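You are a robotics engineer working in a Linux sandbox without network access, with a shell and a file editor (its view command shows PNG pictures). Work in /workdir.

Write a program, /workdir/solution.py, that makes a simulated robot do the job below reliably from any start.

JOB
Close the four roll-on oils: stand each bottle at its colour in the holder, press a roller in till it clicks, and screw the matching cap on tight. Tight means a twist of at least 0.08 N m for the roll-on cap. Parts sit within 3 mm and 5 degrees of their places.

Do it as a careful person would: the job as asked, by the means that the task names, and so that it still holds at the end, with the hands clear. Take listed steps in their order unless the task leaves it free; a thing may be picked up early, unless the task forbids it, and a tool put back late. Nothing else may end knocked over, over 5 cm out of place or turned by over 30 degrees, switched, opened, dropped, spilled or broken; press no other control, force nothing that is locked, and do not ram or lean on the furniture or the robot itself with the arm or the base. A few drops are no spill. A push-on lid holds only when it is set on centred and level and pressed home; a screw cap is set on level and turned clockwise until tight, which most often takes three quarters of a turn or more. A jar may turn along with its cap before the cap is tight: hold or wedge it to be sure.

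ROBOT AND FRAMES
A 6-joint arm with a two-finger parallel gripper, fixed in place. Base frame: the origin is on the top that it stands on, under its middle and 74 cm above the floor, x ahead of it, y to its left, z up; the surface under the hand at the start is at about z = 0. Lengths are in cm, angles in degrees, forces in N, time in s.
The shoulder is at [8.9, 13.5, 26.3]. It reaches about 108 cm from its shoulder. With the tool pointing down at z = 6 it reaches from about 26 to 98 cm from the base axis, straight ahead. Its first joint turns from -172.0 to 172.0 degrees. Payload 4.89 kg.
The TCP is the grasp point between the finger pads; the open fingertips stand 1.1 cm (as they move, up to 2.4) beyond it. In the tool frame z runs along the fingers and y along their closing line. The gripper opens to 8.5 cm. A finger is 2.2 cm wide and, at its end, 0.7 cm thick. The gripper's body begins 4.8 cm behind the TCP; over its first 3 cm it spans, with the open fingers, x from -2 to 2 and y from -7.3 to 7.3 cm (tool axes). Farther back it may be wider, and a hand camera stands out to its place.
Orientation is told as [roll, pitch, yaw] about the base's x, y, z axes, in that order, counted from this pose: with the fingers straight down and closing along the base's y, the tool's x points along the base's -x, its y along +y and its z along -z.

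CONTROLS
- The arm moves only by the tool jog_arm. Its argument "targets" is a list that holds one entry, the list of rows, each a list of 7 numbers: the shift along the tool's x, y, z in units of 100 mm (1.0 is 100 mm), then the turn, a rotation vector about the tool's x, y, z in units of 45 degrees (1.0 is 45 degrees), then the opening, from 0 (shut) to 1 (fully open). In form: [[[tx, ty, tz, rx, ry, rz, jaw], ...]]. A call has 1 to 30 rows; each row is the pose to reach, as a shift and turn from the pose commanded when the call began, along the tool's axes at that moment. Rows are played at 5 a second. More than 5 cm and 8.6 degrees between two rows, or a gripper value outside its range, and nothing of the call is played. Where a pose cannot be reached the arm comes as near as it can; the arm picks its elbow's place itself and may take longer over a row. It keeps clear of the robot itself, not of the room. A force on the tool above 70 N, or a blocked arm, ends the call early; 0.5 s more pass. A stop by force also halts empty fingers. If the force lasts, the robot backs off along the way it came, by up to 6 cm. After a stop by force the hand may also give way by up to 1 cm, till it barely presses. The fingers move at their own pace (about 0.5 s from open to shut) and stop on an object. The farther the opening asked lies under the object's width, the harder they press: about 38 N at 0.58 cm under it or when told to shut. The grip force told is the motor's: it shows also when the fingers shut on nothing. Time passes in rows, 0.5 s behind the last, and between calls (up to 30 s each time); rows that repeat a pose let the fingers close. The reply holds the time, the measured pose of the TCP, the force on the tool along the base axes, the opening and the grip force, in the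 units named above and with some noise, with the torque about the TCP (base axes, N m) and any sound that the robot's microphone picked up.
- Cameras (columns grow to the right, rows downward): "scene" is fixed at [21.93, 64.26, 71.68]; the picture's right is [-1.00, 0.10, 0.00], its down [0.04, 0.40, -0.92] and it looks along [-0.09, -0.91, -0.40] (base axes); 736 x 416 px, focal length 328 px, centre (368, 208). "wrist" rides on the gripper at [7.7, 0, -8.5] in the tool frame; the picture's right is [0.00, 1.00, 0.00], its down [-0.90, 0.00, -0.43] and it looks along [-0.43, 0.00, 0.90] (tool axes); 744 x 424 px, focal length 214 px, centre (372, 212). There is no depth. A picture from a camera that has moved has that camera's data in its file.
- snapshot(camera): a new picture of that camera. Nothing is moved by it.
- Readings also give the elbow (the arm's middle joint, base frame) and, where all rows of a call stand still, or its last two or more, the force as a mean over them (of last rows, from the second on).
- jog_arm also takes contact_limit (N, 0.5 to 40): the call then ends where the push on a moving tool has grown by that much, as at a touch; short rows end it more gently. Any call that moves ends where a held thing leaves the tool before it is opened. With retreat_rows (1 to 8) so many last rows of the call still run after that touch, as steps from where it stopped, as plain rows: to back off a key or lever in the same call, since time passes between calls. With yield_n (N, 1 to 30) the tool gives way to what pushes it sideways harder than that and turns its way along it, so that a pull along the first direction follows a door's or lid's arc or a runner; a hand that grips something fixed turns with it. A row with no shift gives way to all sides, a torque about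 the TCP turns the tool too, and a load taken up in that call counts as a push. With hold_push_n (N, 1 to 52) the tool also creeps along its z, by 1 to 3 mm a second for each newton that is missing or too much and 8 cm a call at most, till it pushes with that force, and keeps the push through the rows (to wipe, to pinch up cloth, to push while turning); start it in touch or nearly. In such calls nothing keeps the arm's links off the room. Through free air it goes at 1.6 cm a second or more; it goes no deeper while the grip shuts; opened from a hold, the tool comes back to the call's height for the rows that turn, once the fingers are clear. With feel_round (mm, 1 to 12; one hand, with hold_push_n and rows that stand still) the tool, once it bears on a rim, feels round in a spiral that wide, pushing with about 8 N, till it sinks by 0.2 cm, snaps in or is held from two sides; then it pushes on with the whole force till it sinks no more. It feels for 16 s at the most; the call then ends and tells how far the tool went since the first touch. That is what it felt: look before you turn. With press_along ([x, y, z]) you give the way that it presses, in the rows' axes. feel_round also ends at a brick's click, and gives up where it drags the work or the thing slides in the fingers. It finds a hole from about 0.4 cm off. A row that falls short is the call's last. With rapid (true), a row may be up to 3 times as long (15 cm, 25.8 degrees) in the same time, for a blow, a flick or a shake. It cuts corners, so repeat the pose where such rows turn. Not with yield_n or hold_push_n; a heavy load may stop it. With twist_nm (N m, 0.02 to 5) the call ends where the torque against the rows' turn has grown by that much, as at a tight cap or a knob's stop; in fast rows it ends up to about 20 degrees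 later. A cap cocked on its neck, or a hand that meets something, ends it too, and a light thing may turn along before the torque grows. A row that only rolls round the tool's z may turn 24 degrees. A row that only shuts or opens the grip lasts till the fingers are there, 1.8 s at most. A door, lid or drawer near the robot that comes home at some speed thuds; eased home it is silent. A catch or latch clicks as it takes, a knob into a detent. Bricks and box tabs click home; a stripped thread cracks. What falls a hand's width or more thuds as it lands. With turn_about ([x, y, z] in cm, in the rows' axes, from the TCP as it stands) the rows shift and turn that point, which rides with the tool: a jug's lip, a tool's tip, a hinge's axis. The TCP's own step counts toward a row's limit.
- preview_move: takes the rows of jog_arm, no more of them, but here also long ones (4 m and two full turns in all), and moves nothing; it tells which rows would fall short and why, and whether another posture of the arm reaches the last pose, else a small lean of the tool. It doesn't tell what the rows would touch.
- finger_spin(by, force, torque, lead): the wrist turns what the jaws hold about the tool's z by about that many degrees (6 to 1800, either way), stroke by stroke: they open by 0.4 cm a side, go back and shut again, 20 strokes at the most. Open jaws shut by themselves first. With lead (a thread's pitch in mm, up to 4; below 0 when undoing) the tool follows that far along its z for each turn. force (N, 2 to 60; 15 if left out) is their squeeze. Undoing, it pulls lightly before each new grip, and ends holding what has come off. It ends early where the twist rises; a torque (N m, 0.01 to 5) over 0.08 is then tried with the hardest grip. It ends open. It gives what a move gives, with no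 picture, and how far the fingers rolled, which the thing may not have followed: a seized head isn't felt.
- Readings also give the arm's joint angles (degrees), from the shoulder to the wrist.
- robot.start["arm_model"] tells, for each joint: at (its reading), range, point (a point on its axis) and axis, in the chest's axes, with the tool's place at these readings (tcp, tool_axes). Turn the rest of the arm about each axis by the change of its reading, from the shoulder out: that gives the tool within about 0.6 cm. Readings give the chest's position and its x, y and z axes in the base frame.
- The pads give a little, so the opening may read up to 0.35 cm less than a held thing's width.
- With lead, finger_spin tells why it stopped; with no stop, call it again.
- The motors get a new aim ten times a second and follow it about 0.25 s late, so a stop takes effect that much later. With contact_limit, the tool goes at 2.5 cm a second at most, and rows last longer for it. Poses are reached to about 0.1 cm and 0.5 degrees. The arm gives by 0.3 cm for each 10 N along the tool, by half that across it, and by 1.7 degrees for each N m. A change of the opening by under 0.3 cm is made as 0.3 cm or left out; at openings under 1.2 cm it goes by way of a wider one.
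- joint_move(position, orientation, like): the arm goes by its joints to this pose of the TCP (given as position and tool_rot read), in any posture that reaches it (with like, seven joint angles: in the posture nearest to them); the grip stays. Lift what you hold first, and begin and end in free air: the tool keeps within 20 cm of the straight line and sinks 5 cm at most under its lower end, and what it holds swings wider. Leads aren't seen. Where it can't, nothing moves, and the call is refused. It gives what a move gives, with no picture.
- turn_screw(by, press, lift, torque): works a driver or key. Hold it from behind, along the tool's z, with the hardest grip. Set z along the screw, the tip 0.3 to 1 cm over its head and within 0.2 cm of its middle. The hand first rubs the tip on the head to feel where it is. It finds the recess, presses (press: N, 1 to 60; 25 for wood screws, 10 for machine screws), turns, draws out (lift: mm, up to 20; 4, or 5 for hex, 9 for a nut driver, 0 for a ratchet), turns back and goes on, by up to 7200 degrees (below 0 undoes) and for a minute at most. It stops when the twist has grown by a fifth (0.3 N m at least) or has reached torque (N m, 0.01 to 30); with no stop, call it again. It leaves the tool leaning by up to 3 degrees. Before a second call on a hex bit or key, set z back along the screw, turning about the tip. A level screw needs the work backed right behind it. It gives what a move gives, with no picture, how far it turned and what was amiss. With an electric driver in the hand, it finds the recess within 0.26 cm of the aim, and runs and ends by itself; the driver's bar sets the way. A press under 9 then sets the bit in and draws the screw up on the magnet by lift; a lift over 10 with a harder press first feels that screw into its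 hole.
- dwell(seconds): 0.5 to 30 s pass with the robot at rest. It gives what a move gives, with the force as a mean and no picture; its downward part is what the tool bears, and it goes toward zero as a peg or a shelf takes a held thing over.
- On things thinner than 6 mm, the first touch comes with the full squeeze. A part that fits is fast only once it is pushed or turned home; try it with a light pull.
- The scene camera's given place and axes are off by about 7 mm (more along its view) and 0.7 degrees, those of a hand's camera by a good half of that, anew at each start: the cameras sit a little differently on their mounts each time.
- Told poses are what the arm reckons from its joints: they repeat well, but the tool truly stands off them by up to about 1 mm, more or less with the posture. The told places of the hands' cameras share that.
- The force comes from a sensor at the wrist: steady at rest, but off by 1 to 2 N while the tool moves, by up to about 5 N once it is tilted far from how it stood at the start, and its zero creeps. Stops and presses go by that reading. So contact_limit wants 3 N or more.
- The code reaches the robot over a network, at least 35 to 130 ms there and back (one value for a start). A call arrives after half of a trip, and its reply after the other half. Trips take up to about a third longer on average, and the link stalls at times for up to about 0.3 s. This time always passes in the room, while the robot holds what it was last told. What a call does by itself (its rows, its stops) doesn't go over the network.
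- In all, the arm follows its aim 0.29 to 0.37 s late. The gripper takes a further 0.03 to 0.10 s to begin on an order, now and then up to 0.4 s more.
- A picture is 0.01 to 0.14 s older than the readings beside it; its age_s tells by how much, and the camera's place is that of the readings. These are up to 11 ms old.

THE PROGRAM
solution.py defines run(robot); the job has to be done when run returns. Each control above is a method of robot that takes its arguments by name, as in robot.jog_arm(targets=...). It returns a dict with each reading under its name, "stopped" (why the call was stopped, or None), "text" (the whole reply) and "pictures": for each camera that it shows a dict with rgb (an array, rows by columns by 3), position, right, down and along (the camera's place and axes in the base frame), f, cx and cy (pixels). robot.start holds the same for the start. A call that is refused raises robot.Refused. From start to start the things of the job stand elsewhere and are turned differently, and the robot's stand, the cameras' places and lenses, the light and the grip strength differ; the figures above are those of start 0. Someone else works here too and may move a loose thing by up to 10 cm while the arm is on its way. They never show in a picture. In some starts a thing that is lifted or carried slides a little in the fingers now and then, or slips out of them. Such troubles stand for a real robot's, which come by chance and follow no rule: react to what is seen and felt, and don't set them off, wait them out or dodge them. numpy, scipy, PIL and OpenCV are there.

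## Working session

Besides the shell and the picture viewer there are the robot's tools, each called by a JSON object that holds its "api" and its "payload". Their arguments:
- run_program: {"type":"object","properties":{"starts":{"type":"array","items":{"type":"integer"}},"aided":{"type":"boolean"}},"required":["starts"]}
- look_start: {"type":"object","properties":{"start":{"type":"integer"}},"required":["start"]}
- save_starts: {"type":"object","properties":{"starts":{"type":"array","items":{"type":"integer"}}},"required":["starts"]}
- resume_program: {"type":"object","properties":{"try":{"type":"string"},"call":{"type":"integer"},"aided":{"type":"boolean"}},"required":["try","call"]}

Start 0 reads:
time_s: 0.0
position: [52.31, 3.83, 33.81]
tool_rot: [0.0, 0.0, 0.0]
ft_force: [0.0, 0.0, 0.0]
wrist_torque: [0.0, 0.0, 0.0]
finger_gap: 8.51
finger_force: 0.1
joint angles: [-12.0, -4.3, 0.0, 110.1, 105.7, 90.0, -12.0]
elbow: [2.99, 1.39, 68.69]
chest position: [0.01, 0.01, 26.3]
chest axes: [[1.0, 0.0, 0.0], [0.0, 1.0, 0.0], [0.0, 0.0, 1.0]]
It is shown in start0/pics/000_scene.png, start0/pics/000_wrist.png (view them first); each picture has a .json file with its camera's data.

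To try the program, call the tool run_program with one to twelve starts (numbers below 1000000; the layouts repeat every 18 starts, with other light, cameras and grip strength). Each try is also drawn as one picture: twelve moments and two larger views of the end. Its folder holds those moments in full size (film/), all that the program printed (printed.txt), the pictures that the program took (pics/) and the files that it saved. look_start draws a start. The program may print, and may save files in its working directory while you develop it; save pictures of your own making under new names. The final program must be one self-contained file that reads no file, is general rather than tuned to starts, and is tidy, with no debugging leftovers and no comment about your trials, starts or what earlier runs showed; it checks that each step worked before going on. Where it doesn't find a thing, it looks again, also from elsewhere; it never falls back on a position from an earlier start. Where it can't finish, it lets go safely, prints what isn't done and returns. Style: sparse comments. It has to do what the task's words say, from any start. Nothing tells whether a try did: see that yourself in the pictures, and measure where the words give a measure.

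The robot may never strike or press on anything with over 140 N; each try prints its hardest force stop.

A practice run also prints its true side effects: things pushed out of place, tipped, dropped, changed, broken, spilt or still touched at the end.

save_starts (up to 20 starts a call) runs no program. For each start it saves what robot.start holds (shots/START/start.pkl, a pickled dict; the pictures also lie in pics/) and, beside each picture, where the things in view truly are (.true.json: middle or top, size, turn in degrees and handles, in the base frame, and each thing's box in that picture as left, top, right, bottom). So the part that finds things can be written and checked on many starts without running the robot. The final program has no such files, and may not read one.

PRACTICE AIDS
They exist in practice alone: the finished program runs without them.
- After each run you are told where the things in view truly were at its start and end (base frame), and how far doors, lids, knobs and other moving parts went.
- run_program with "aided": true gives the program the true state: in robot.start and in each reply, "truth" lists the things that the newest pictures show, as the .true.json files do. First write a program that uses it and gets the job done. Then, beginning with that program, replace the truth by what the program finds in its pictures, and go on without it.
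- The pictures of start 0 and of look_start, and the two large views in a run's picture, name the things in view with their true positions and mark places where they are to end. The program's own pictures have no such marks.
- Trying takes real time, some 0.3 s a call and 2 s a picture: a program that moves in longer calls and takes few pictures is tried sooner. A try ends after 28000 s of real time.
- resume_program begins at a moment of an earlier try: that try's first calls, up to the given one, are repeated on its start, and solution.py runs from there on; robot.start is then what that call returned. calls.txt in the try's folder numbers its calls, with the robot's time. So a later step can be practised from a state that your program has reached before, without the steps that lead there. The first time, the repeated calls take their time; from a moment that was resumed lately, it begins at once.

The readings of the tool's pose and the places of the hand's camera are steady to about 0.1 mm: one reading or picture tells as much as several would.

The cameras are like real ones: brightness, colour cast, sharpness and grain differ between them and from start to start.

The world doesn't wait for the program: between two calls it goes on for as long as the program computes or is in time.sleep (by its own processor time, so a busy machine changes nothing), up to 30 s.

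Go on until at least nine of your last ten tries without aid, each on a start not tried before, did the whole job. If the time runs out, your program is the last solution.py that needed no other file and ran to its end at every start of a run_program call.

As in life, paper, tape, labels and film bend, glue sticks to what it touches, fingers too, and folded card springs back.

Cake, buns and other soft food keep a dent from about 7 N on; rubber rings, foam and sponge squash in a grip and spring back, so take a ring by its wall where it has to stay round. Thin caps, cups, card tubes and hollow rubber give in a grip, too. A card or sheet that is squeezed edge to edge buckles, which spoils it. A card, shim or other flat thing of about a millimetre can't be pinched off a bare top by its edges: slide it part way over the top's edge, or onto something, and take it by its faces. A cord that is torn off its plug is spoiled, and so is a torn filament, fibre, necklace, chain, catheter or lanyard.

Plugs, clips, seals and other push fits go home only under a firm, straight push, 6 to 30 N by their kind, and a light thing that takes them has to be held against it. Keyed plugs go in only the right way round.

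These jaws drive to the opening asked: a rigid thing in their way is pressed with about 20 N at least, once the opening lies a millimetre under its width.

```bash
cd /workdir; ls -laR . | head -50; cat start0/pics/*.json; nproc; free -g; python3 -c "import cv2, numpy, scipy; print(cv2.__version__, numpy.__version__, scipy.__version__)"
```

```text
.:
total 16
drwxr-xr-x  4 agent agent 4096 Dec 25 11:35 .
drwxr-xr-x 22 root  root  4096 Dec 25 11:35 ..
drwxr-xr-x  2 agent agent 4096 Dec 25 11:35 pics
drwxr-xr-x  3 agent agent 4096 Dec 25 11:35 start0

./pics:
total 8
drwxr-xr-x 2 agent agent 4096 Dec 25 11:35 .
drwxr-xr-x 4 agent agent 4096 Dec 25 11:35 ..

./start0:
total 12
drwxr-xr-x 3 agent agent 4096 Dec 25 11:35 .
drwxr-xr-x 4 agent agent 4096 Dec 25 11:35 ..
drwxr-xr-x 2 agent agent 4096 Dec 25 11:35 pics

./start0/pics:
total 848
drwxr-xr-x 2 agent agent   4096 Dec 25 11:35 .
drwxr-xr-x 3 agent agent   4096 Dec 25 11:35 ..
-rw-r--r-- 1 agent agent    194 Jan  1  1970 000_scene.json
-rw-r--r-- 1 agent agent 457651 Jan  1  1970 000_scene.png
-rw-r--r-- 1 agent agent    193 Jan  1  1970 000_wrist.json
-rw-r--r-- 1 agent agent 392517 Jan  1  1970 000_wrist.png
{"position": [21.93, 64.26, 71.68], "right": [-0.9952, 0.0978, 0.0], "down": [0.0388, 0.3951, -0.9178], "along": [-0.0898, -0.9134, -0.397], "f": 328.5, "cx": 368.0, "cy": 208.0, "age_s": 0.041}{"position": [44.57, 3.71, 42.19], "right": [0.0011, 1.0, -0.0008], "down": [0.9023, -0.0006, 0.4311], "along": [0.4311, -0.0011, -0.9023], "f": 213.7, "cx": 372.0, "cy": 212.0, "age_s": 0.021}2
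               total        used        free      shared  buff/cache   available
Mem:               3           0           3           0           0           3
Swap:              0           0           0
4.12.0 2.3.5 1.16.1
```

View /workdir/start0/pics/000_scene.png

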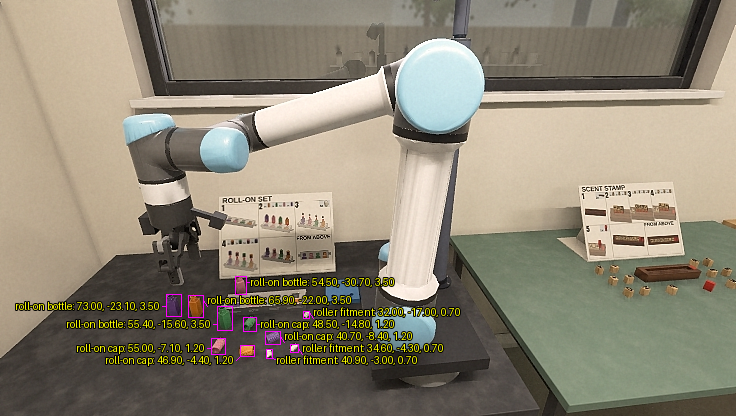

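View /workdir/start0/pics/000_wrist.png

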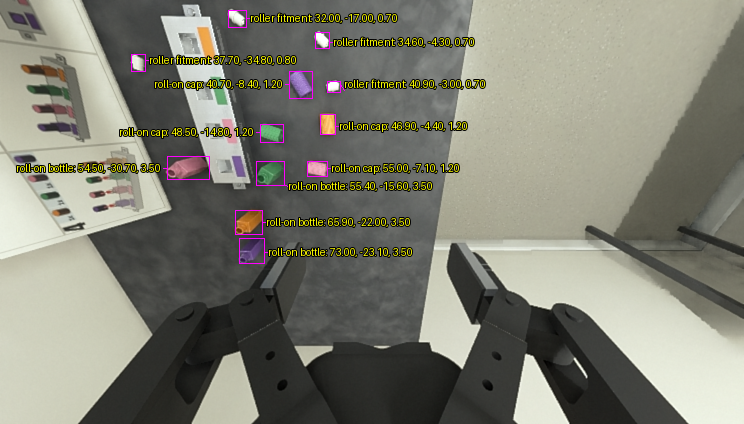

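{"api": "save_starts", "payload": {"starts": [0,1,2,3,4,5,6,7,8,9,10,11,12,13,14,15,16,17]}}

```text
shots/0: start.pkl, pics/000_scene.true.json, pics/000_wrist.true.json
shots/1: start.pkl, pics/000_scene.true.json, pics/000_wrist.true.json
shots/2: start.pkl, pics/000_scene.true.json, pics/000_wrist.true.json
shots/3: start.pkl, pics/000_scene.true.json, pics/000_wrist.true.json
shots/4: start.pkl, pics/000_scene.true.json, pics/000_wrist.true.json
shots/5: start.pkl, pics/000_scene.true.json, pics/000_wrist.true.json
shots/6: start.pkl, pics/000_scene.true.json, pics/000_wrist.true.json
shots/7: start.pkl, pics/000_scene.true.json, pics/000_wrist.true.json
shots/8: start.pkl, pics/000_scene.true.json, pics/000_wrist.true.json
start 9: the simulator could not run this start; take another
shots/10: start.pkl, pics/000_scene.true.json, pics/000_wrist.true.json
shots/11: start.pkl, pics/000_scene.true.json, pics/000_wrist.true.json
shots/12: start.pkl, pics/000_scene.true.json, pics/000_wrist.true.json
shots/13: start.pkl, pics/000_scene.true.json, pics/000_wrist.true.json
shots/14: start.pkl, pics/000_scene.true.json, pics/000_wrist.true.json
shots/15: start.pkl, pics/000_scene.true.json, pics/000_wrist.true.json
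shots/16: start.pkl, pics/000_scene.true.json, pics/000_wrist.true.json
shots/17: start.pkl, pics/000_scene.true.json, pics/000_wrist.true.json
```

```bash
cd /workdir; ls shots/0 shots/0/pics; cat shots/0/pics/000_wrist.true.json; echo; cat shots/0/pics/000_scene.true.json; python3 -c "
import pickle
d=pickle.load(open('shots/0/start.pkl','rb'))
for k,v in d.items():
    if k=='pictures':
        for c,p in v.items(): print(c,{a:(b if a!='rgb' else b.shape) for a,b in p.items()})
    else: print(k,repr(v))
"
```

```text
shots/0:
pics
start.pkl

shots/0/pics:
000_scene.json
000_scene.png
000_scene.true.json
000_wrist.json
000_wrist.png
000_wrist.true.json
{"time_s": 0.0, "things": [{"name": "roll-on bottle", "centre": [73.0, -23.1, 3.5], "size": [2.4, 2.4, 7.0], "yaw": 2.0, "tilt": 0, "foot_top_z": [0.0, 7.0], "box": [239, 238, 264, 263]}, {"name": "roll-on bottle", "centre": [54.5, -30.7, 3.5], "size": [2.4, 2.4, 7.0], "yaw": -56.0, "tilt": 0, "foot_top_z": [0.0, 7.0], "box": [167, 156, 209, 179]}, {"name": "roll-on bottle", "centre": [55.4, -15.6, 3.5], "size": [2.4, 2.4, 7.0], "yaw": -126.0, "tilt": 0, "foot_top_z": [0.0, 7.0], "box": [256, 161, 284, 185]}, {"name": "roll-on bottle", "centre": [65.9, -22.0, 3.5], "size": [2.4, 2.4, 7.0], "yaw": -7.0, "tilt": 0, "foot_top_z": [0.0, 7.0], "box": [235, 210, 262, 234]}, {"name": "roller fitment", "centre": [32.0, -17.0, 0.7], "size": [1.6, 1.6, 2.2], "yaw": -9.0, "tilt": 97, "foot_top_z": [-0.4, 1.8], "box": [228, 10, 246, 27]}, {"name": "roll-on cap", "centre": [40.7, -8.4, 1.2], "size": [2.4, 2.4, 3.3], "yaw": -151.0, "tilt": 90, "foot_top_z": [0.0, 2.4], "box": [289, 71, 312, 98]}, {"name": "roller fitment", "centre": [40.9, -3.0, 0.7], "size": [1.6, 1.6, 2.2], "yaw": 172.0, "tilt": 97, "foot_top_z": [-0.4, 1.8], "box":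 [327, 81, 340, 92]}, {"name": "roll-on cap", "centre": [55.0, -7.1, 1.2], "size": [2.4, 2.4, 3.3], "yaw": 79.0, "tilt": 90, "foot_top_z": [0.0, 2.4], "box": [307, 161, 327, 176]}, {"name": "roller fitment", "centre": [34.6, -4.3, 0.7], "size": [1.6, 1.6, 2.2], "yaw": 115.0, "tilt": 97, "foot_top_z": [-0.4, 1.8], "box": [315, 32, 329, 48]}, {"name": "roll-on cap", "centre": [48.5, -14.8, 1.2], "size": [2.4, 2.4, 3.3], "yaw": 72.0, "tilt": 90, "foot_top_z": [0.0, 2.4], "box": [260, 124, 283, 142]}, {"name": "roller fitment", "centre": [37.7, -34.8, 0.8], "size": [1.6, 1.6, 2.2], "yaw": -119.0, "tilt": 97, "foot_top_z": [-0.4, 2.0], "box": [131, 54, 145, 71]}, {"name": "roll-on cap", "centre": [46.9, -4.4, 1.2], "size": [2.4, 2.4, 3.3], "yaw": -180.0, "tilt": 90, "foot_top_z": [0.0, 2.4], "box": [320, 114, 335, 134]}]}
{"time_s": 0.0, "things": [{"name": "roll-on bottle", "centre": [73.0, -23.1, 3.5], "size": [2.4, 2.4, 7.0], "yaw": 2.0, "tilt": 0, "foot_top_z": [0.0, 7.0], "box": [166, 294, 181, 316]}, {"name": "roll-on bottle", "centre": [54.5, -30.7, 3.5], "size": [2.4, 2.4, 7.0], "yaw": -56.0, "tilt": 0, "foot_top_z": [0.0, 7.0], "box": [235, 276, 246, 294]}, {"name": "roll-on bottle", "centre": [55.4, -15.6, 3.5], "size": [2.4, 2.4, 7.0], "yaw": -126.0, "tilt": 0, "foot_top_z": [0.0, 7.0], "box": [217, 306, 232, 330]}, {"name": "roll-on bottle", "centre": [65.9, -22.0, 3.5], "size": [2.4, 2.4, 7.0], "yaw": -7.0, "tilt": 0, "foot_top_z": [0.0, 7.0], "box": [188, 295, 203, 317]}, {"name": "roller fitment", "centre": [32.0, -17.0, 0.7], "size": [1.6, 1.6, 2.2], "yaw": -9.0, "tilt": 97, "foot_top_z": [-0.4, 1.8], "box": [303, 311, 309, 318]}, {"name": "roll-on cap", "centre": [40.7, -8.4, 1.2], "size": [2.4, 2.4, 3.3], "yaw": -151.0, "tilt": 90, "foot_top_z": [0.0, 2.4],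 "box": [265, 331, 280, 344]}, {"name": "roller fitment", "centre": [40.9, -3.0, 0.7], "size": [1.6, 1.6, 2.2], "yaw": 172.0, "tilt": 97, "foot_top_z": [-0.4, 1.8], "box": [266, 349, 272, 358]}, {"name": "roll-on cap", "centre": [55.0, -7.1, 1.2], "size": [2.4, 2.4, 3.3], "yaw": 79.0, "tilt": 90, "foot_top_z": [0.0, 2.4], "box": [211, 338, 225, 354]}, {"name": "roller fitment", "centre": [34.6, -4.3, 0.7], "size": [1.6, 1.6, 2.2], "yaw": 115.0, "tilt": 97, "foot_top_z": [-0.4, 1.8], "box": [290, 344, 298, 352]}, {"name": "roll-on cap", "centre": [48.5, -14.8, 1.2], "size": [2.4, 2.4, 3.3], "yaw": 72.0, "tilt": 90, "foot_top_z": [0.0, 2.4], "box": [243, 317, 256, 331]}, {"name": "roller fitment", "centre": [37.7, -34.8, 0.8], "size": [1.6, 1.6, 2.2], "yaw": -119.0, "tilt": 97, "foot_top_z": [-0.4, 2.0]}, {"name": "roll-on cap", "centre": [46.9, -4.4, 1.2], "size": [2.4, 2.4, 3.3], "yaw": -180.0, "tilt": 90, "foot_top_z": [0.0, 2.4], "box": [240, 345, 254, 356]}]}stopped None
text 'time_s: 0.0\nposition: [52.31, 3.83, 33.81]\ntool_rot: [0.0, 0.0, 0.0]\nft_force: [0.0, 0.0, 0.0]\nwrist_torque: [0.0, 0.0, 0.0]\nfinger_gap: 8.51\nfinger_force: 0.1\njoint angles: [-12.0, -4.3, 0.0, 110.1, 105.7, 90.0, -12.0]\nelbow: [2.99, 1.39, 68.69]\nchest position: [0.01, 0.01, 26.3]\nchest axes: [[1.0, 0.0, 0.0], [0.0, 1.0, 0.0], [0.0, 0.0, 1.0]]'
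time_s 0.0
position [52.31, 3.83, 33.81]
tool_rot [0.0, 0.0, 0.0]
ft_force [0.0, 0.0, 0.0]
wrist_torque [0.0, 0.0, 0.0]
finger_gap 8.51
finger_force 0.1
joint angles [-12.0, -4.3, 0.0, 110.1, 105.7, 90.0, -12.0]
elbow [2.99, 1.39, 68.69]
chest position [0.01, 0.01, 26.3]
chest axes [[1.0, 0.0, 0.0], [0.0, 1.0, 0.0], [0.0, 0.0, 1.0]]
scene {'position': array([21.93, 64.26, 71.68]), 'right': array([-0.9952,  0.0978,  0.    ]), 'down': array([ 0.0388,  0.3951, -0.9178]), 'along': array([-0.0898, -0.9134, -0.397 ]), 'f': 328.5, 'cx': 368.0, 'cy': 208.0, 'age_s': 0.041, 'rgb': (416, 736, 3)}
wrist {'position': array([44.57,  3.71, 42.19]), 'right': array([ 1.1e-03,  1.0e+00, -8.0e-04]), 'down': array([ 9.023e-01, -6.000e-04,  4.311e-01]), 'along': array([ 0.4311, -0.0011, -0.9023]), 'f': 213.7, 'cx': 372.0, 'cy': 212.0, 'age_s': 0.021, 'rgb': (424, 744, 3)}
arm_model {'at': [-12.01, -4.35, 0.0, 110.11, 105.75, 89.98, -12.02], 'range': [[-170.0, 170.0], [-95.0, 112.0], [0.0, 0.0], [2.0, 164.0], [-66.0, 273.0], [-170.0, 170.0], [-175.0, 175.0]], 'point': [[6.0, 0.0, 0.0], [8.87, 13.5, 0.0], [8.87, 13.5, 0.0], [3.0, 1.35, 42.38], [39.89, -6.5, 31.73], [42.54, 5.93, 31.73], [52.32, 3.85, 21.73]], 'axis': [[0.0, 0.0, 1.0], [0.2081, 0.9781, 0.0], [0.0, 0.0, 0.0], [0.2081, 0.9781, 0.0], [-0.2081, -0.9781, 0.0], [-0.9781, 0.2081, 0.0003], [-0.0003, 0.0003, -1.0]], 'slides': [False, False, False, False, False, False, False], 'tcp': [52.31, 3.85, 7.52], 'tool_axes': [[-1.0, -0.0001, 0.0003], [-0.0001, 1.0, 0.0003], [-0.0003, 0.0003, -1.0]]}
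```

```bash
cd /workdir; mkdir -p tmp; python3 -c "
import pickle, cv2, numpy as np, json, glob
ims=[];ims2=[]
for s in [0,1,2,3,4,5,6,7,8,10,11,12,13,14,15,16,17]:
    d=pickle.load(open(f'shots/{s}/start.pkl','rb'))
    w=d['pictures']['wrist']; sc=d['pictures']['scene']
    print(s,d['position'],d['tool_rot'],d['joint angles'],w['rgb'].shape,w['f'],sc['position'],sc['f'],sc['rgb'].shape)
    a=w['rgb'][:,:,::-1].copy(); cv2.putText(a,str(s),(700,30),0,1,(0,0,255),2); ims.append(a)
    a=sc['rgb'][:,:,::-1].copy(); cv2.putText(a,str(s),(680,30),0,1,(0,0,255),2); ims2.append(a)
ims.append(ims[0]*0);ims2.append(ims2[0]*0)
for k in range(3):
    cv2.imwrite(f'tmp/w{k}.png',np.vstack([np.hstack(ims[6*k+2*i:6*k+2*i+2]) for i in range(3)]))
    cv2.imwrite(f'tmp/s{k}.png',np.vstack([np.hstack(ims2[6*k+2*i:6*k+2*i+2]) for i in range(3)]))
"
```

```text
0 [52.31, 3.83, 33.81] [0.0, 0.0, 0.0] [-12.0, -4.3, 0.0, 110.1, 105.7, 90.0, -12.0] (424, 744, 3) 213.7 [21.93 64.26 71.68] 328.5 (416, 736, 3)
1 [44.15, -18.78, 34.08] [-0.1, 0.0, 0.0] [-44.6, -10.3, 0.0, 114.9, 104.6, 90.1, -44.6] (424, 744, 3) 213.7 [ 22.41 -49.59  55.43] 290.5 (416, 736, 3)
2 [51.11, 13.22, 31.53] [0.0, -0.1, 0.1] [-0.2, -2.6, 0.0, 112.0, 109.5, 90.0, -0.3] (424, 744, 3) 213.7 [  5.42 -49.63  71.41] 289.0 (416, 736, 3)
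3 [44.47, -1.49, 25.51] [0.0, 0.0, 0.0] [-22.5, -11.7, 0.0, 129.4, 117.6, 90.0, -22.5] (424, 744, 3) 213.7 [ 22.23 -49.53  55.27] 308.2 (416, 736, 3)
4 [64.43, -2.64, 28.58] [0.0, 0.0, 0.0] [-15.9, 14.4, 0.0, 97.6, 112.0, 90.0, -15.8] (424, 744, 3) 213.7 [40.43 49.48 71.54] 302.5 (416, 736, 3)
5 [58.92, 21.41, 27.27] [0.1, 0.0, -0.1] [8.4, 13.3, 0.0, 101.1, 114.4, 89.9, 8.5] (424, 744, 3) 213.7 [ 22.31 -49.55  55.4 ] 251.6 (416, 736, 3)
6 [54.77, -2.77, 24.74] [0.0, 0.0, 0.0] [-19.2, 4.2, 0.0, 116.1, 120.3, 90.0, -19.2] (424, 744, 3) 213.7 [ 5.29 64.3  71.7 ] 273.8 (416, 736, 3)
7 [47.3, -0.79, 34.38] [0.0, 0.0, 0.0] [-20.0, -12.3, 0.0, 115.9, 103.7, 90.0, -20.0] (424, 744, 3) 213.7 [ 22.36 -49.73  71.33] 280.2 (416, 736, 3)
8 [45.78, 9.37, 34.46] [0.0, 0.2, -0.1] [-5.8, -12.8, 0.0, 116.2, 103.1, 90.0, -5.7] (424, 744, 3) 213.7 [  5.54 -64.6   71.55] 313.1 (416, 736, 3)
10 [32.34, -41.8, 24.91] [0.0, 0.0, 0.0] [-73.5, 4.8, 0.0, 115.0, 119.9, 90.0, -73.5] (424, 744, 3) 213.7 [40.51 64.6  71.5 ] 241.3 (416, 736, 3)
11 [60.46, 0.39, 25.78] [0.0, 0.0, 0.0] [-13.8, 10.9, 0.0, 106.6, 117.4, 90.0, -13.8] (424, 744, 3) 213.7 [ 22.5  -64.72  71.32] 290.0 (416, 736, 3)
12 [27.71, -37.34, 28.46] [0.0, 0.0, 0.0] [-77.9, -6.5, 0.0, 120.3, 113.9, 90.0, -77.9] (424, 744, 3) 213.7 [40.03 49.38 71.48] 318.3 (416, 736, 3)
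13 [27.92, -43.97, 25.48] [0.0, 0.0, -0.1] [-79.3, 4.0, 0.0, 114.9, 119.0, 90.0, -79.2] (424, 744, 3) 213.7 [39.25 49.13 71.7 ] 265.8 (416, 736, 3)
14 [45.07, 15.7, 26.66] [0.0, 0.1, 0.0] [3.3, -6.8, 0.0, 123.6, 116.6, 90.0, 3.3] (424, 744, 3) 213.7 [  5.52 -49.84  71.4 ] 300.5 (416, 736, 3)
15 [51.3, -19.27, 24.77] [0.0, 0.0, 0.0] [-38.8, 4.7, 0.0, 115.5, 120.2, 90.0, -38.8] (424, 744, 3) 213.7 [39.87 64.5  71.38] 285.3 (416, 736, 3)
16 [46.46, 24.84, 30.83] [0.0, -0.1, 0.0] [15.2, -1.6, 0.0, 112.2, 110.7, 90.0, 15.2] (424, 744, 3) 213.7 [ 22.4  -49.5   55.49] 305.4 (416, 736, 3)
17 [14.77, -56.26, 33.61] [0.0, 0.0, -0.1] [-94.7, 10.2, 0.0, 95.0, 105.3, 90.0, -94.6] (424, 744, 3) 213.7 [ 39.83 -50.16  71.22] 337.2 (416, 736, 3)
```

View /workdir/tmp/w0.png

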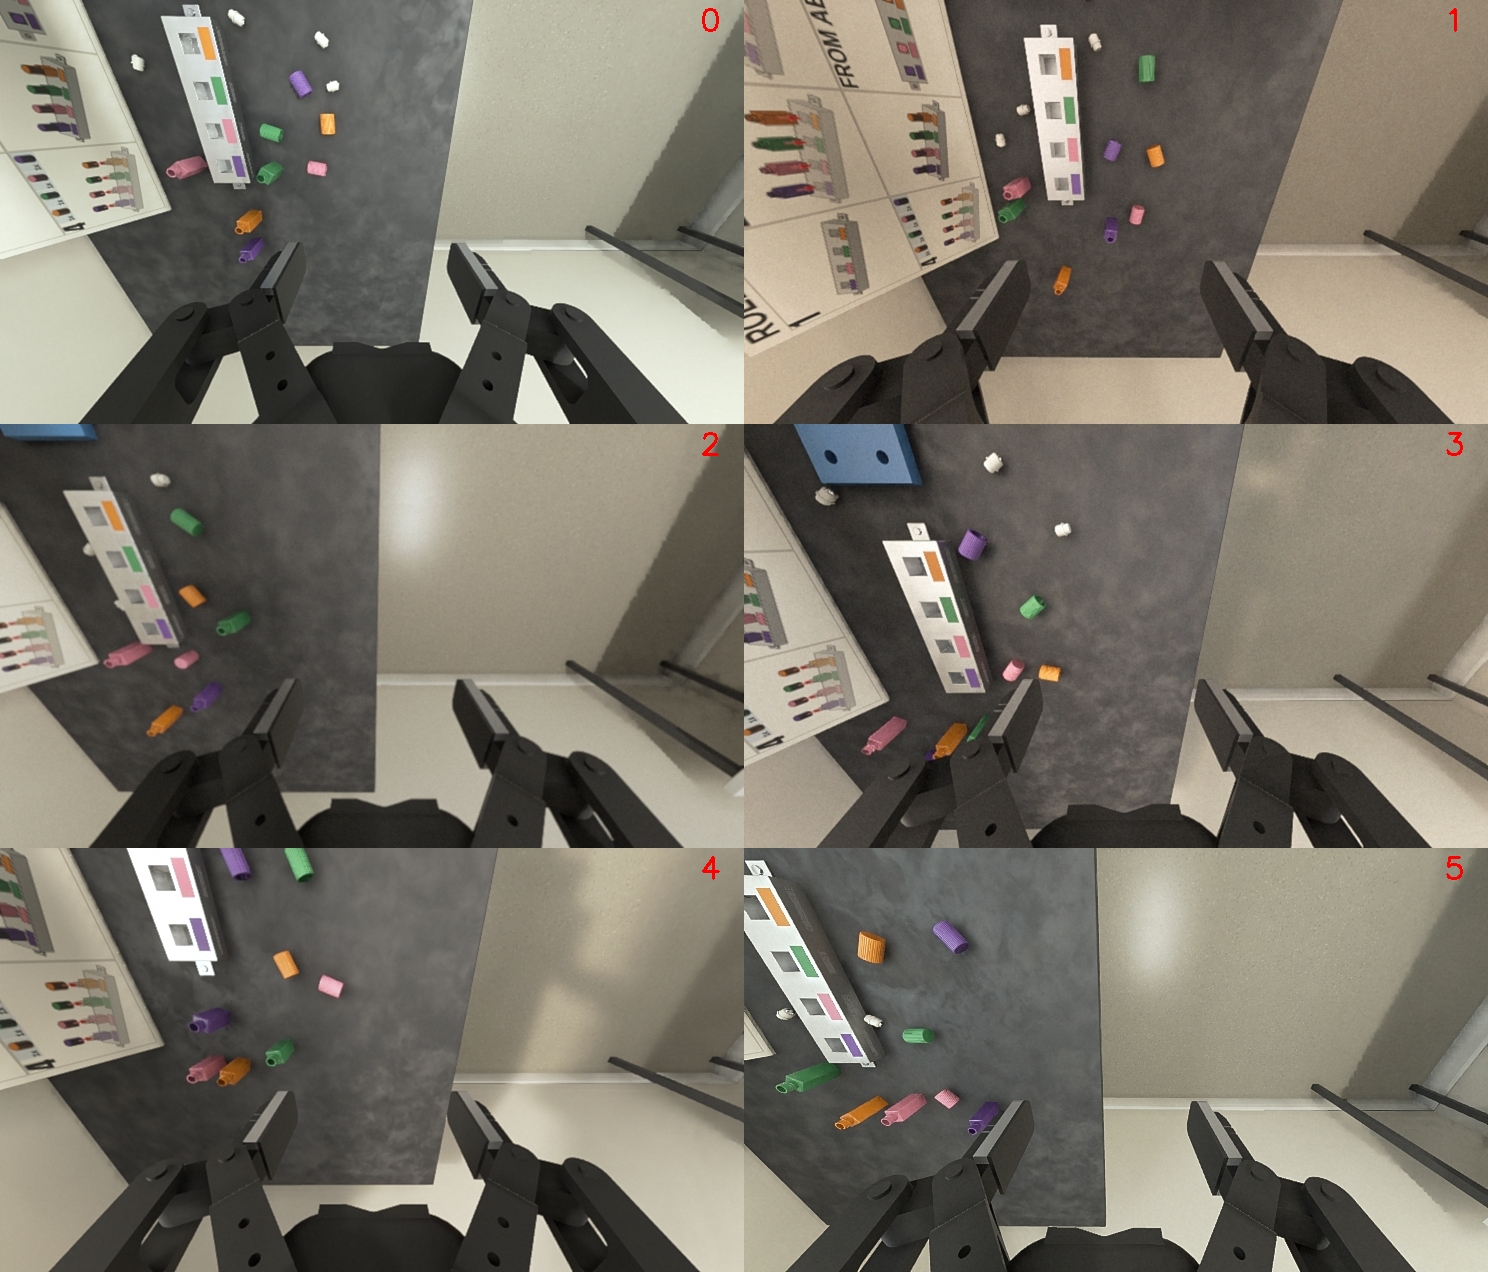

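View /workdir/tmp/s0.png

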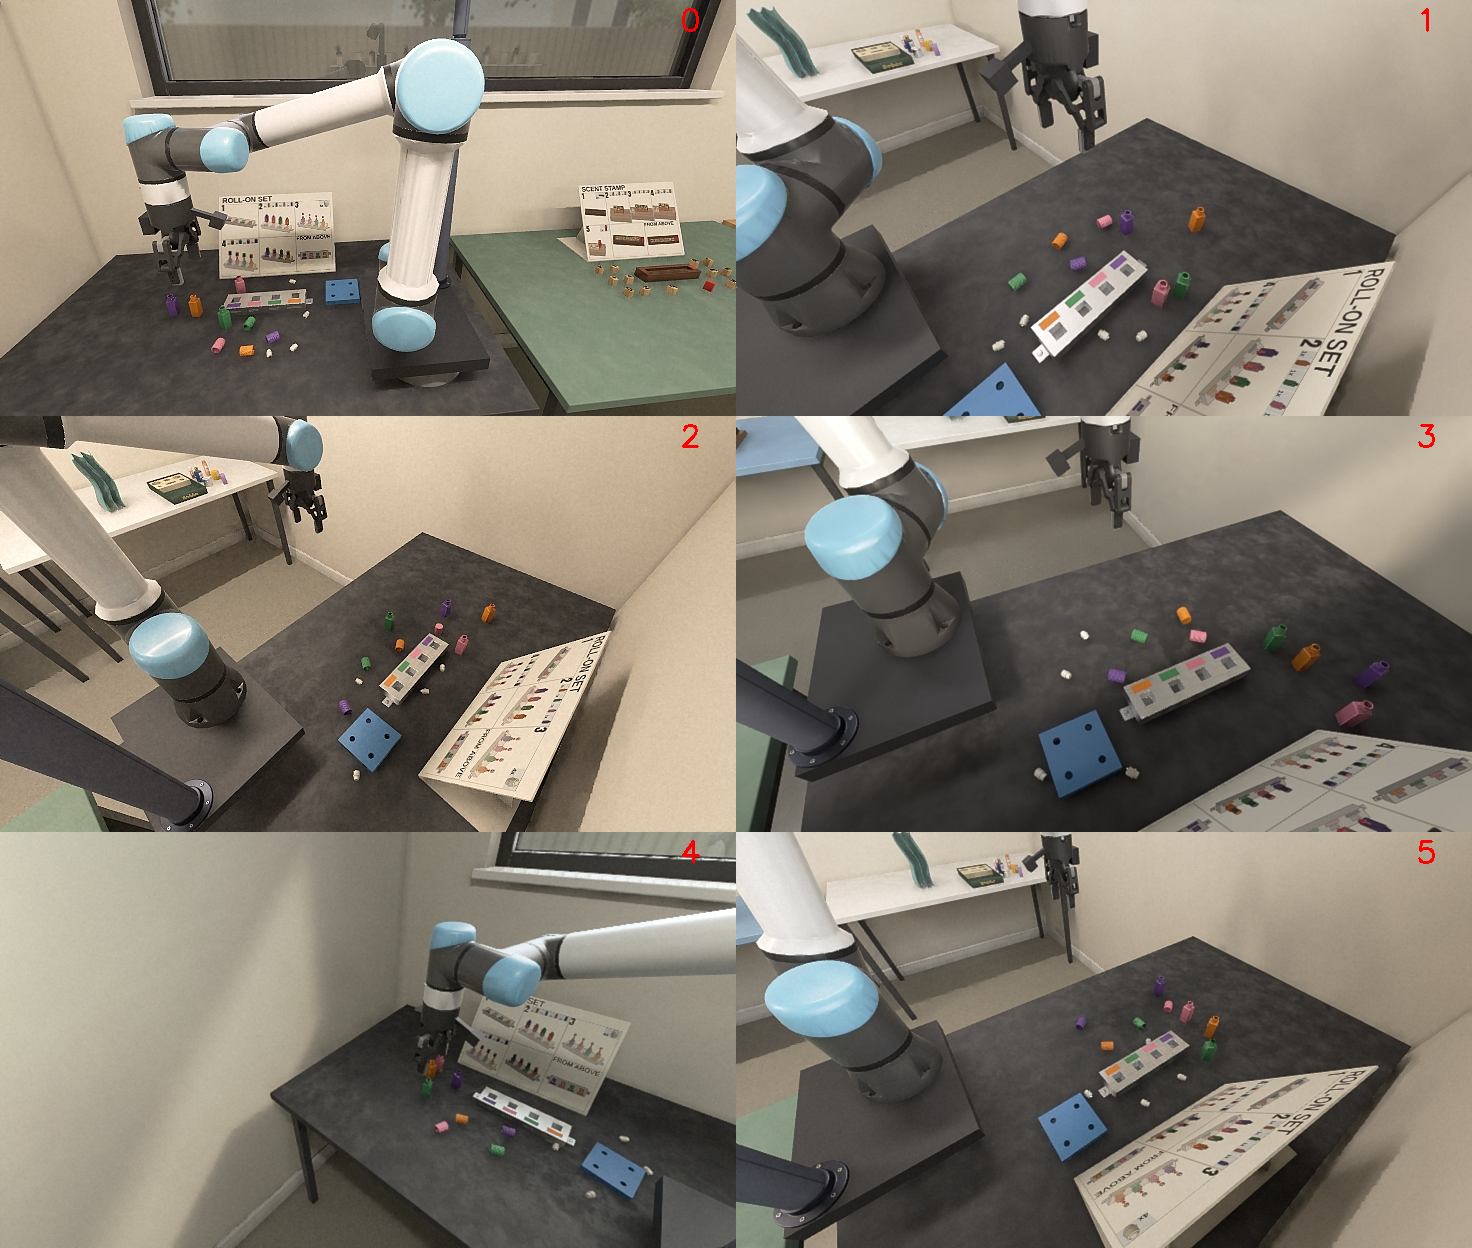

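View /workdir/tmp/s1.png

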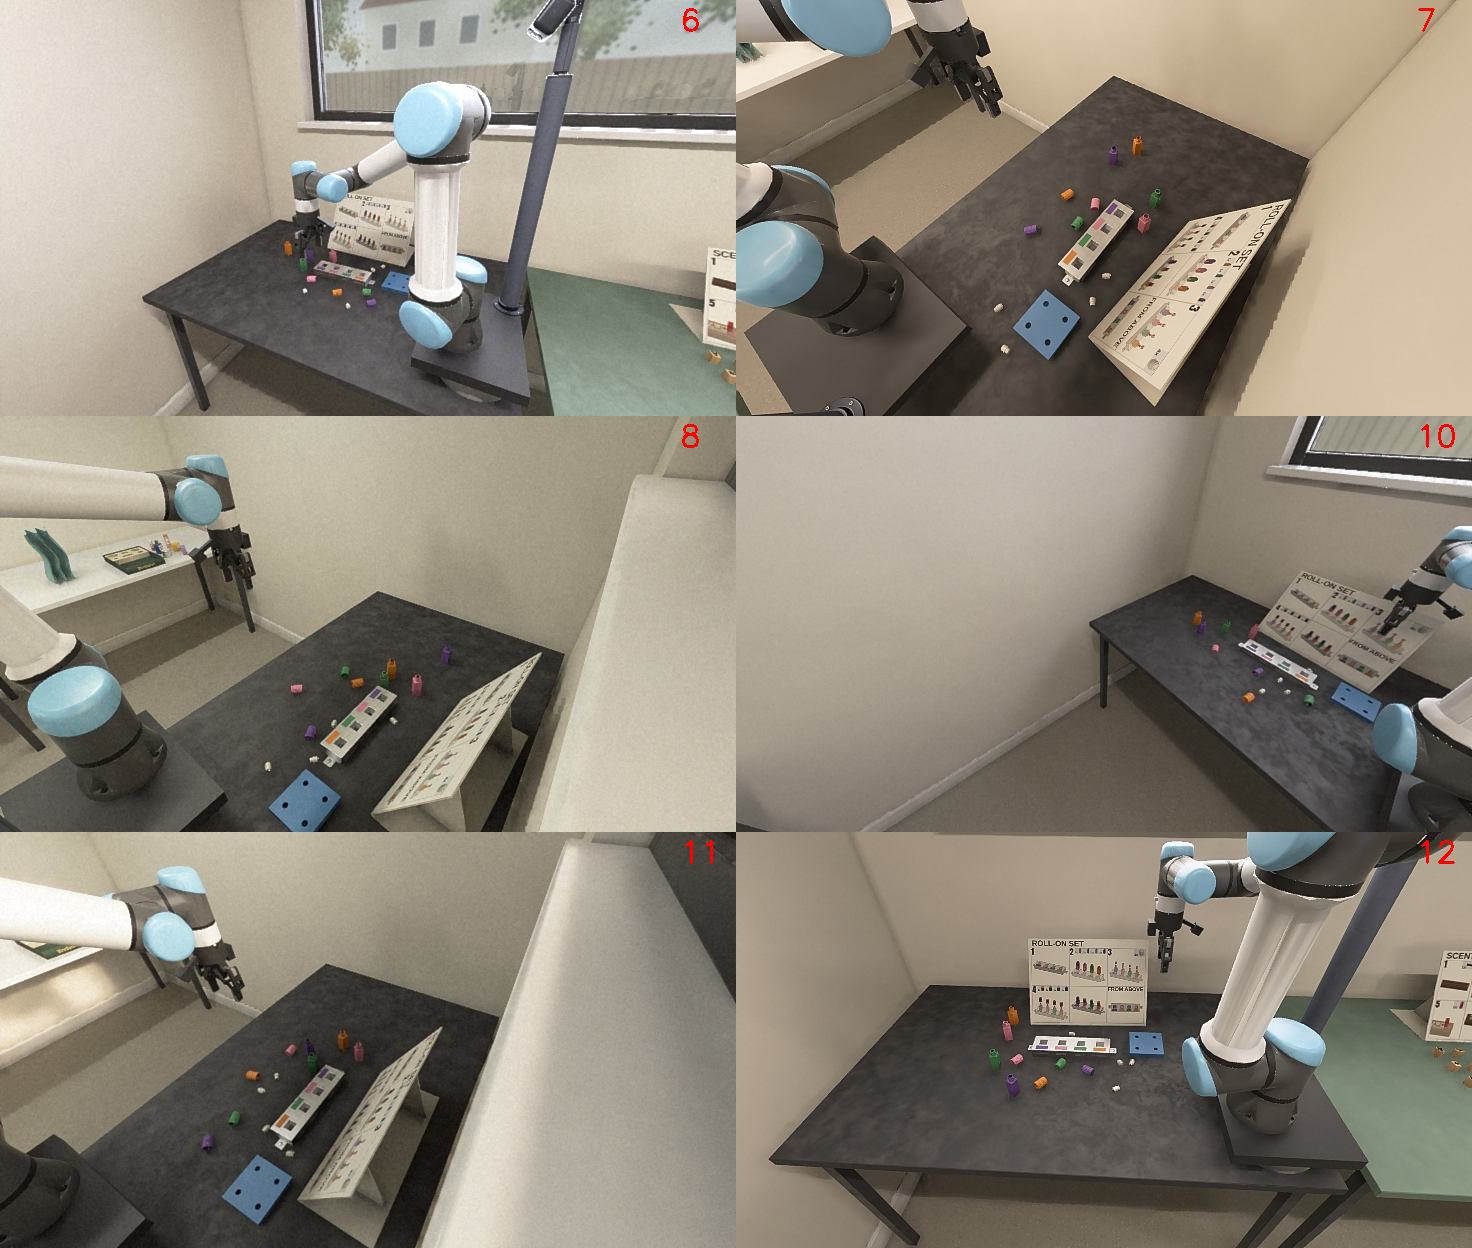

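View /workdir/tmp/w2.png

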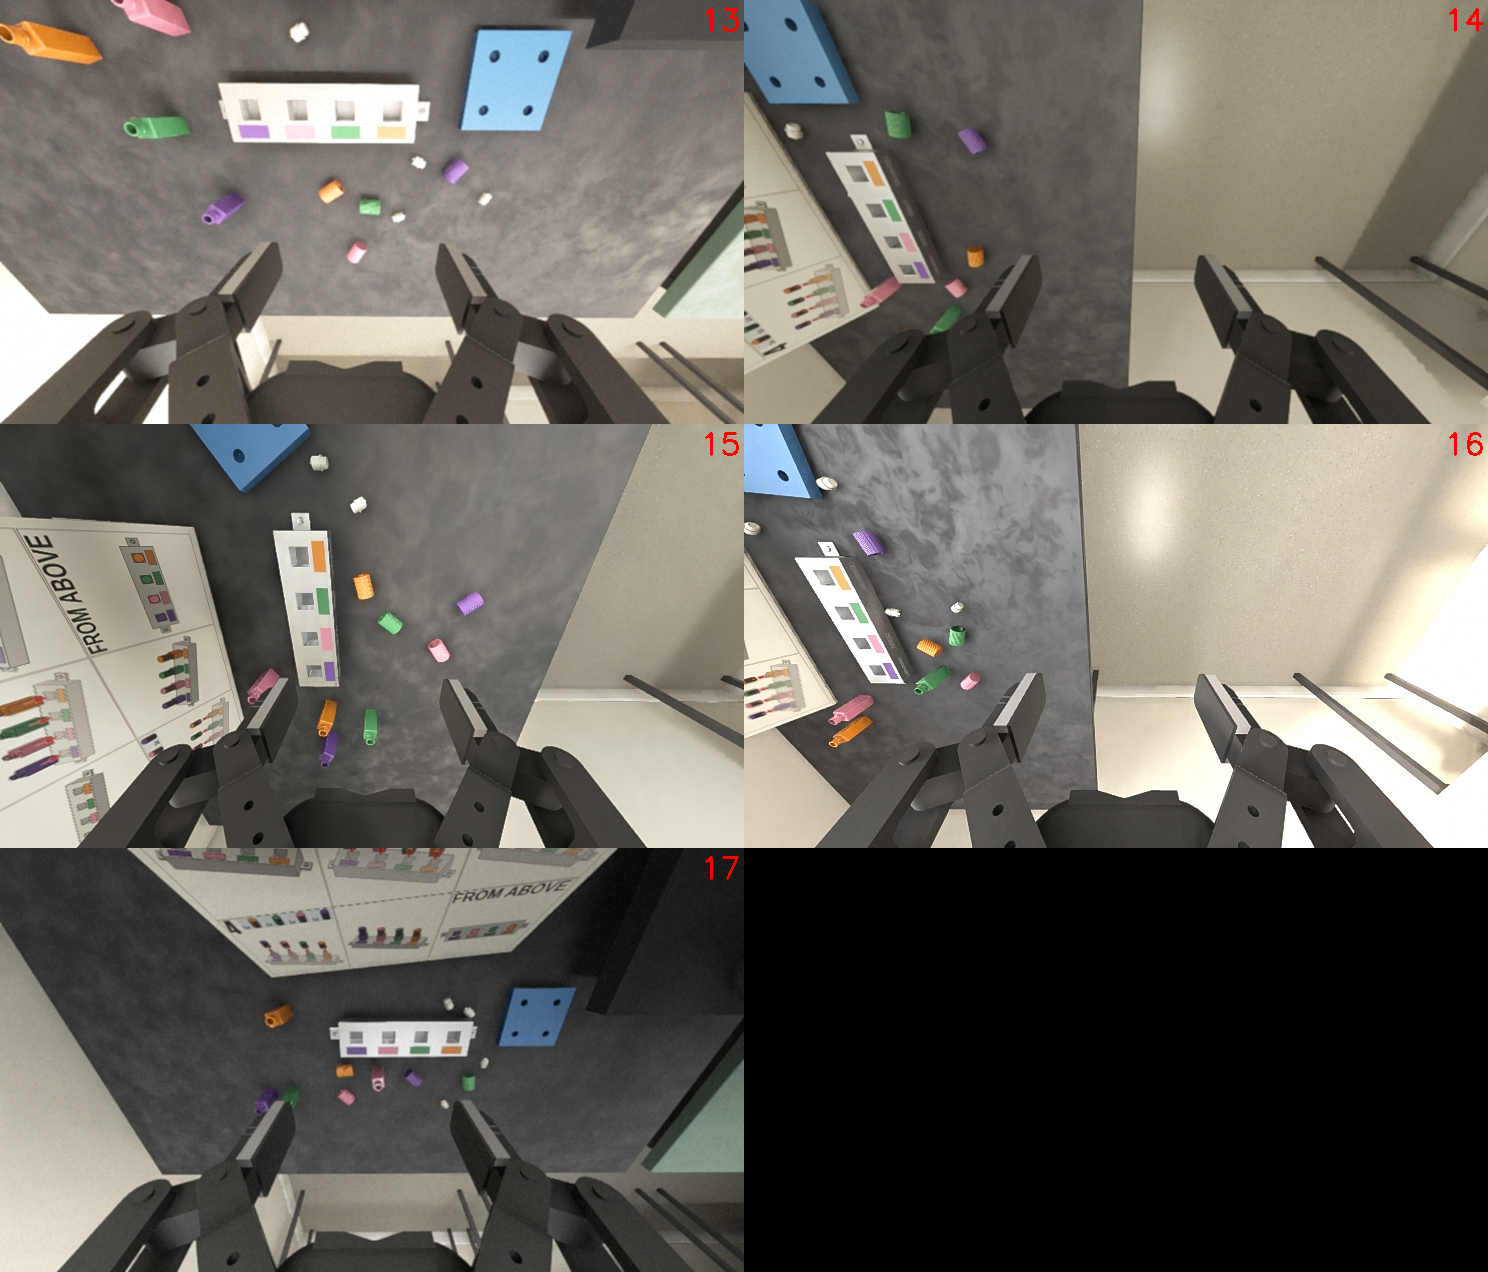

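```bash
cd /workdir; python3 -c "
import json, numpy as np
for s in [0,1,2,3,4,5,6,7,8,10,11,12,13,14,15,16,17]:
    T={}
    for c in ['scene','wrist']:
        for t in json.load(open(f'shots/{s}/pics/000_{c}.true.json'))['things']:
            T[(t['name'],tuple(t['centre']))]=t
    print('start',s)
    for n in sorted(set(k[0] for k in T)):
        print('  ',n[-7:],' | '.join('%.0f,%.0f y%.0f t%d'%(t['centre'][0],t['centre'][1],t['yaw'],t['tilt']) for k,t in T.items() if k[0]==n), set(tuple(t['size']) for k,t in T.items() if k[0]==n))
"
```

```text
start 0
    bottle 73,-23 y2 t0 | 54,-31 y-56 t0 | 55,-16 y-126 t0 | 66,-22 y-7 t0 {(2.4, 2.4, 7.0)}
   -on cap 41,-8 y-151 t90 | 55,-7 y79 t90 | 48,-15 y72 t90 | 47,-4 y-180 t90 {(2.4, 2.4, 3.3)}
   fitment 32,-17 y-9 t97 | 41,-3 y172 t97 | 35,-4 y115 t97 | 38,-35 y-119 t97 {(1.6, 1.6, 2.2)}
start 1
    bottle 59,-20 y-101 t0 | 50,-37 y-169 t0 | 54,-39 y20 t0 | 72,-31 y-121 t0 {(2.4, 2.4, 7.0)}
   -on cap 43,-20 y156 t90 | 56,-15 y-12 t90 | 31,-14 y2 t90 | 44,-12 y21 t90 {(2.4, 2.4, 3.3)}
   leaflet 41,-54 y178 t0 {(42.0, 19.3, 26.5)}
   fitment 37,-35 y-139 t97 | 28,-22 y-86 t97 | 22,-23 y-80 t97 | 42,-40 y-73 t97 {(1.6, 1.6, 2.2)}
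start 2
    bottle 75,-23 y169 t0 | 64,-35 y-87 t0 | 58,-13 y103 t0 | 82,-35 y60 t0 {(2.4, 2.4, 7.0)}
   -on cap 27,-22 y70 t90 | 67,-26 y154 t0 | 42,-17 y-128 t90 | 54,-20 y-151 t90 {(2.4, 2.4, 3.3)}
   fitment 56,-34 y97 t97 | 18,-35 y-25 t97 | 45,-35 y-163 t97 | 36,-19 y-20 t97 {(1.6, 1.6, 2.2)}
start 3
    bottle 83,-43 y96 t0 | 73,-47 y-31 t0 | 72,-28 y-123 t0 | 74,-35 y169 t0 {(2.4, 2.4, 7.0)}
   -on cap 38,-21 y140 t90 | 59,-20 y-39 t90 | 47,-14 y129 t90 | 60,-13 y78 t90 {(2.4, 2.4, 3.3)}
   r block 26,-32 y180 t0 {(11.0, 11.0, 1.8)}
   fitment 36,-9 y-10 t97 | 32,-39 y-147 t97 | 18,-32 y54 t97 | 29,-16 y-169 t97 {(1.6, 1.6, 2.2)}
start 4
    bottle 66,-29 y70 t0 | 75,-32 y2 t0 | 72,-18 y10 t0 | 76,-27 y73 t0 {(2.4, 2.4, 7.0)}
   -on cap 46,-20 y16 t90 | 61,-9 y67 t90 | 46,-12 y21 t90 | 58,-16 y-159 t90 {(2.4, 2.4, 3.3)}
   fitment 24,-15 y-60 t97 | 14,-31 y71 t97 | 34,-24 y23 t97 | 20,-39 y91 t97 {(1.6, 1.6, 2.2)}
start 5
    bottle 79,-4 y89 t0 | 77,-18 y-177 t0 | 70,-31 y55 t0 | 78,-26 y-155 t0 {(2.4, 2.4, 7.0)}
   -on cap 49,-1 y-142 t90 | 76,-11 y-143 t90 | 63,-12 y-89 t90 | 50,-13 y-32 t90 {(2.4, 2.4, 3.3)}
   fitment 60,-32 y-177 t97 | 38,-23 y-10 t97 | 61,-18 y121 t97 | 47,-32 y45 t97 {(1.6, 1.6, 2.2)}
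start 6
    bottle 75,-28 y-22 t0 | 64,-32 y-21 t0 | 73,-21 y-123 t0 | 89,-30 y156 t0 {(2.4, 2.4, 7.0)}
   -on cap 36,-11 y-141 t90 | 65,-15 y-154 t90 | 40,-16 y13 t90 | 51,-12 y36 t90 {(2.4, 2.4, 3.3)}
   r block 30,-27 y180 t0 {(11.0, 11.0, 1.8)}
   fitment 64,-8 y72 t97 | 44,-7 y21 t97 | 44,-32 y-113 t97 | 41,-36 y2 t97 {(1.6, 1.6, 2.2)}
start 7
    bottle 76,-15 y-159 t0 | 61,-36 y74 t0 | 70,-35 y173 t0 | 85,-19 y-41 t0 {(2.4, 2.4, 7.0)}
   -on cap 41,-12 y-37 t90 | 58,-21 y32 t90 | 50,-21 y-174 t90 | 56,-12 y-13 t90 {(2.4, 2.4, 3.3)}
   fitment 36,-37 y-31 t97 | 16,-28 y163 t97 | 43,-36 y-115 t97 | 21,-20 y-77 t97 {(1.6, 1.6, 2.2)}
start 8
    bottle 88,-36 y-88 t0 | 69,-35 y129 t0 | 65,-26 y39 t0 | 71,-24 y-51 t0 {(2.4, 2.4, 7.0)}
   -on cap 39,-20 y27 t90 | 48,-5 y136 t90 | 63,-12 y-147 t90 | 61,-18 y145 t90 {(2.4, 2.4, 3.3)}
   fitment 56,-35 y6 t97 | 34,-26 y-105 t97 | 45,-22 y-43 t97 | 26,-18 y171 t97 {(1.6, 1.6, 2.2)}
start 10
    bottle 80,-22 y129 t0 | 64,-38 y0 t0 | 73,-30 y5 t0 | 85,-26 y146 t0 {(2.4, 2.4, 7.0)}
   -on cap 52,-18 y81 t90 | 69,-16 y-65 t90 | 35,-20 y103 t90 | 48,-4 y-98 t90 {(2.4, 2.4, 3.3)}
   leaflet 43,-52 y174 t0 {(42.0, 19.3, 26.5)}
   r block 26,-32 y180 t0 {(11.0, 11.0, 1.8)}
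   fitment 41,-18 y-165 t97 | 47,-11 y-168 t97 | 40,-35 y-108 t97 | 45,-21 y17 t97 {(1.6, 1.6, 2.2)}
start 11
    bottle 70,-16 y154 t0 | 77,-32 y-39 t0 | 66,-21 y24 t0 | 79,-24 y80 t0 {(2.4, 2.4, 7.0)}
   -on cap 32,-13 y-137 t90 | 68,-10 y5 t90 | 40,-14 y-156 t90 | 54,-7 y-76 t90 {(2.4, 2.4, 3.3)}
   fitment 58,-13 y-20 t97 | 40,-33 y176 t97 | 51,-13 y-13 t97 | 43,-23 y-77 t97 {(1.6, 1.6, 2.2)}
start 12
    bottle 69,-10 y-29 t0 | 78,-34 y19 t0 | 77,-20 y-173 t0 | 78,-42 y-22 t0 {(2.4, 2.4, 7.0)}
   -on cap 49,-19 y-32 t90 | 72,-22 y-124 t90 | 58,-21 y-114 t90 | 62,-13 y51 t90 {(2.4, 2.4, 3.3)}
   leaflet 51,-52 y-178 t0 {(42.0, 19.3, 26.5)}
   r block 30,-32 y180 t0 {(11.0, 11.0, 1.8)}
   fitment 40,-12 y95 t97 | 35,-23 y-9 t97 | 39,-23 y15 t97 | 56,-36 y80 t97 {(1.6, 1.6, 2.2)}
start 13
    bottle 35,-66 y-45 t0 | 11,-67 y-169 t0 | 23,-72 y90 t0 | 14,-80 y15 t0 {(2.4, 2.4, 7.0)}
   -on cap 29,-30 y-37 t90 | 45,-46 y-31 t90 | 36,-44 y-93 t90 | 33,-50 y123 t90 {(2.4, 2.4, 3.3)}
   leaflet -5,-57 y92 t0 {(42.0, 19.3, 26.5)}
   r block 18,-25 y90 t0 {(11.0, 11.0, 1.8)}
   fitment 34,-24 y-141 t97 | 28,-36 y176 t97 | 38,-39 y46 t97 | 12,-52 y1 t97 {(1.6, 1.6, 2.2)}
start 14
    bottle 80,-14 y-90 t0 | 69,-30 y113 t0 | 78,-21 y139 t0 | 86,-35 y-133 t0 {(2.4, 2.4, 7.0)}
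   -on cap 41,-6 y25 t90 | 70,-18 y22 t90 | 39,-16 y165 t90 | 62,-12 y-11 t90 {(2.4, 2.4, 3.3)}
   fitment 50,-29 y-156 t97 | 40,-33 y-97 t97 | 31,-39 y-24 t97 | 18,-25 y142 t97 {(1.6, 1.6, 2.2)}
start 15
    bottle 83,-28 y146 t0 | 67,-38 y123 t0 | 77,-19 y85 t0 | 74,-28 y-24 t0 {(2.4, 2.4, 7.0)}
   -on cap 53,-4 y127 t90 | 61,-8 y-145 t90 | 56,-16 y-129 t90 | 50,-20 y-166 t90 {(2.4, 2.4, 3.3)}
   leaflet 62,-55 y177 t0 {(42.0, 19.3, 26.5)}
   r block 30,-34 y-147 t0 {(11.0, 11.0, 1.8)}
   fitment 35,-26 y1 t97 | 39,-21 y-173 t97 {(1.6, 1.6, 2.2)}
start 16
    bottle 93,-10 y-16 t0 | 74,-34 y80 t0 | 66,-13 y-70 t0 | 81,-38 y20 t0 {(2.4, 2.4, 7.0)}
   -on cap 40,-16 y14 t90 | 68,-7 y-49 t90 | 57,-7 y157 t90 | 60,-13 y-127 t90 {(2.4, 2.4, 3.3)}
   fitment 52,-5 y12 t97 | 32,-19 y0 t97 | 52,-17 y141 t97 | 38,-34 y-131 t97 {(1.6, 1.6, 2.2)}
start 17
    bottle 35,-79 y5 t0 | 30,-55 y-82 t0 | 35,-74 y83 t0 | 17,-73 y16 t0 {(2.4, 2.4, 7.0)}
   -on cap 31,-47 y45 t90 | 36,-62 y-137 t90 | 32,-35 y9 t90 | 29,-62 y-84 t90 {(2.4, 2.4, 3.3)}
   leaflet -1,-54 y95 t0 {(42.0, 19.3, 26.5)}
   fitment 38,-39 y-76 t97 | 28,-32 y107 t97 | 15,-42 y98 t97 | 17,-38 y163 t97 {(1.6, 1.6, 2.2)}
```

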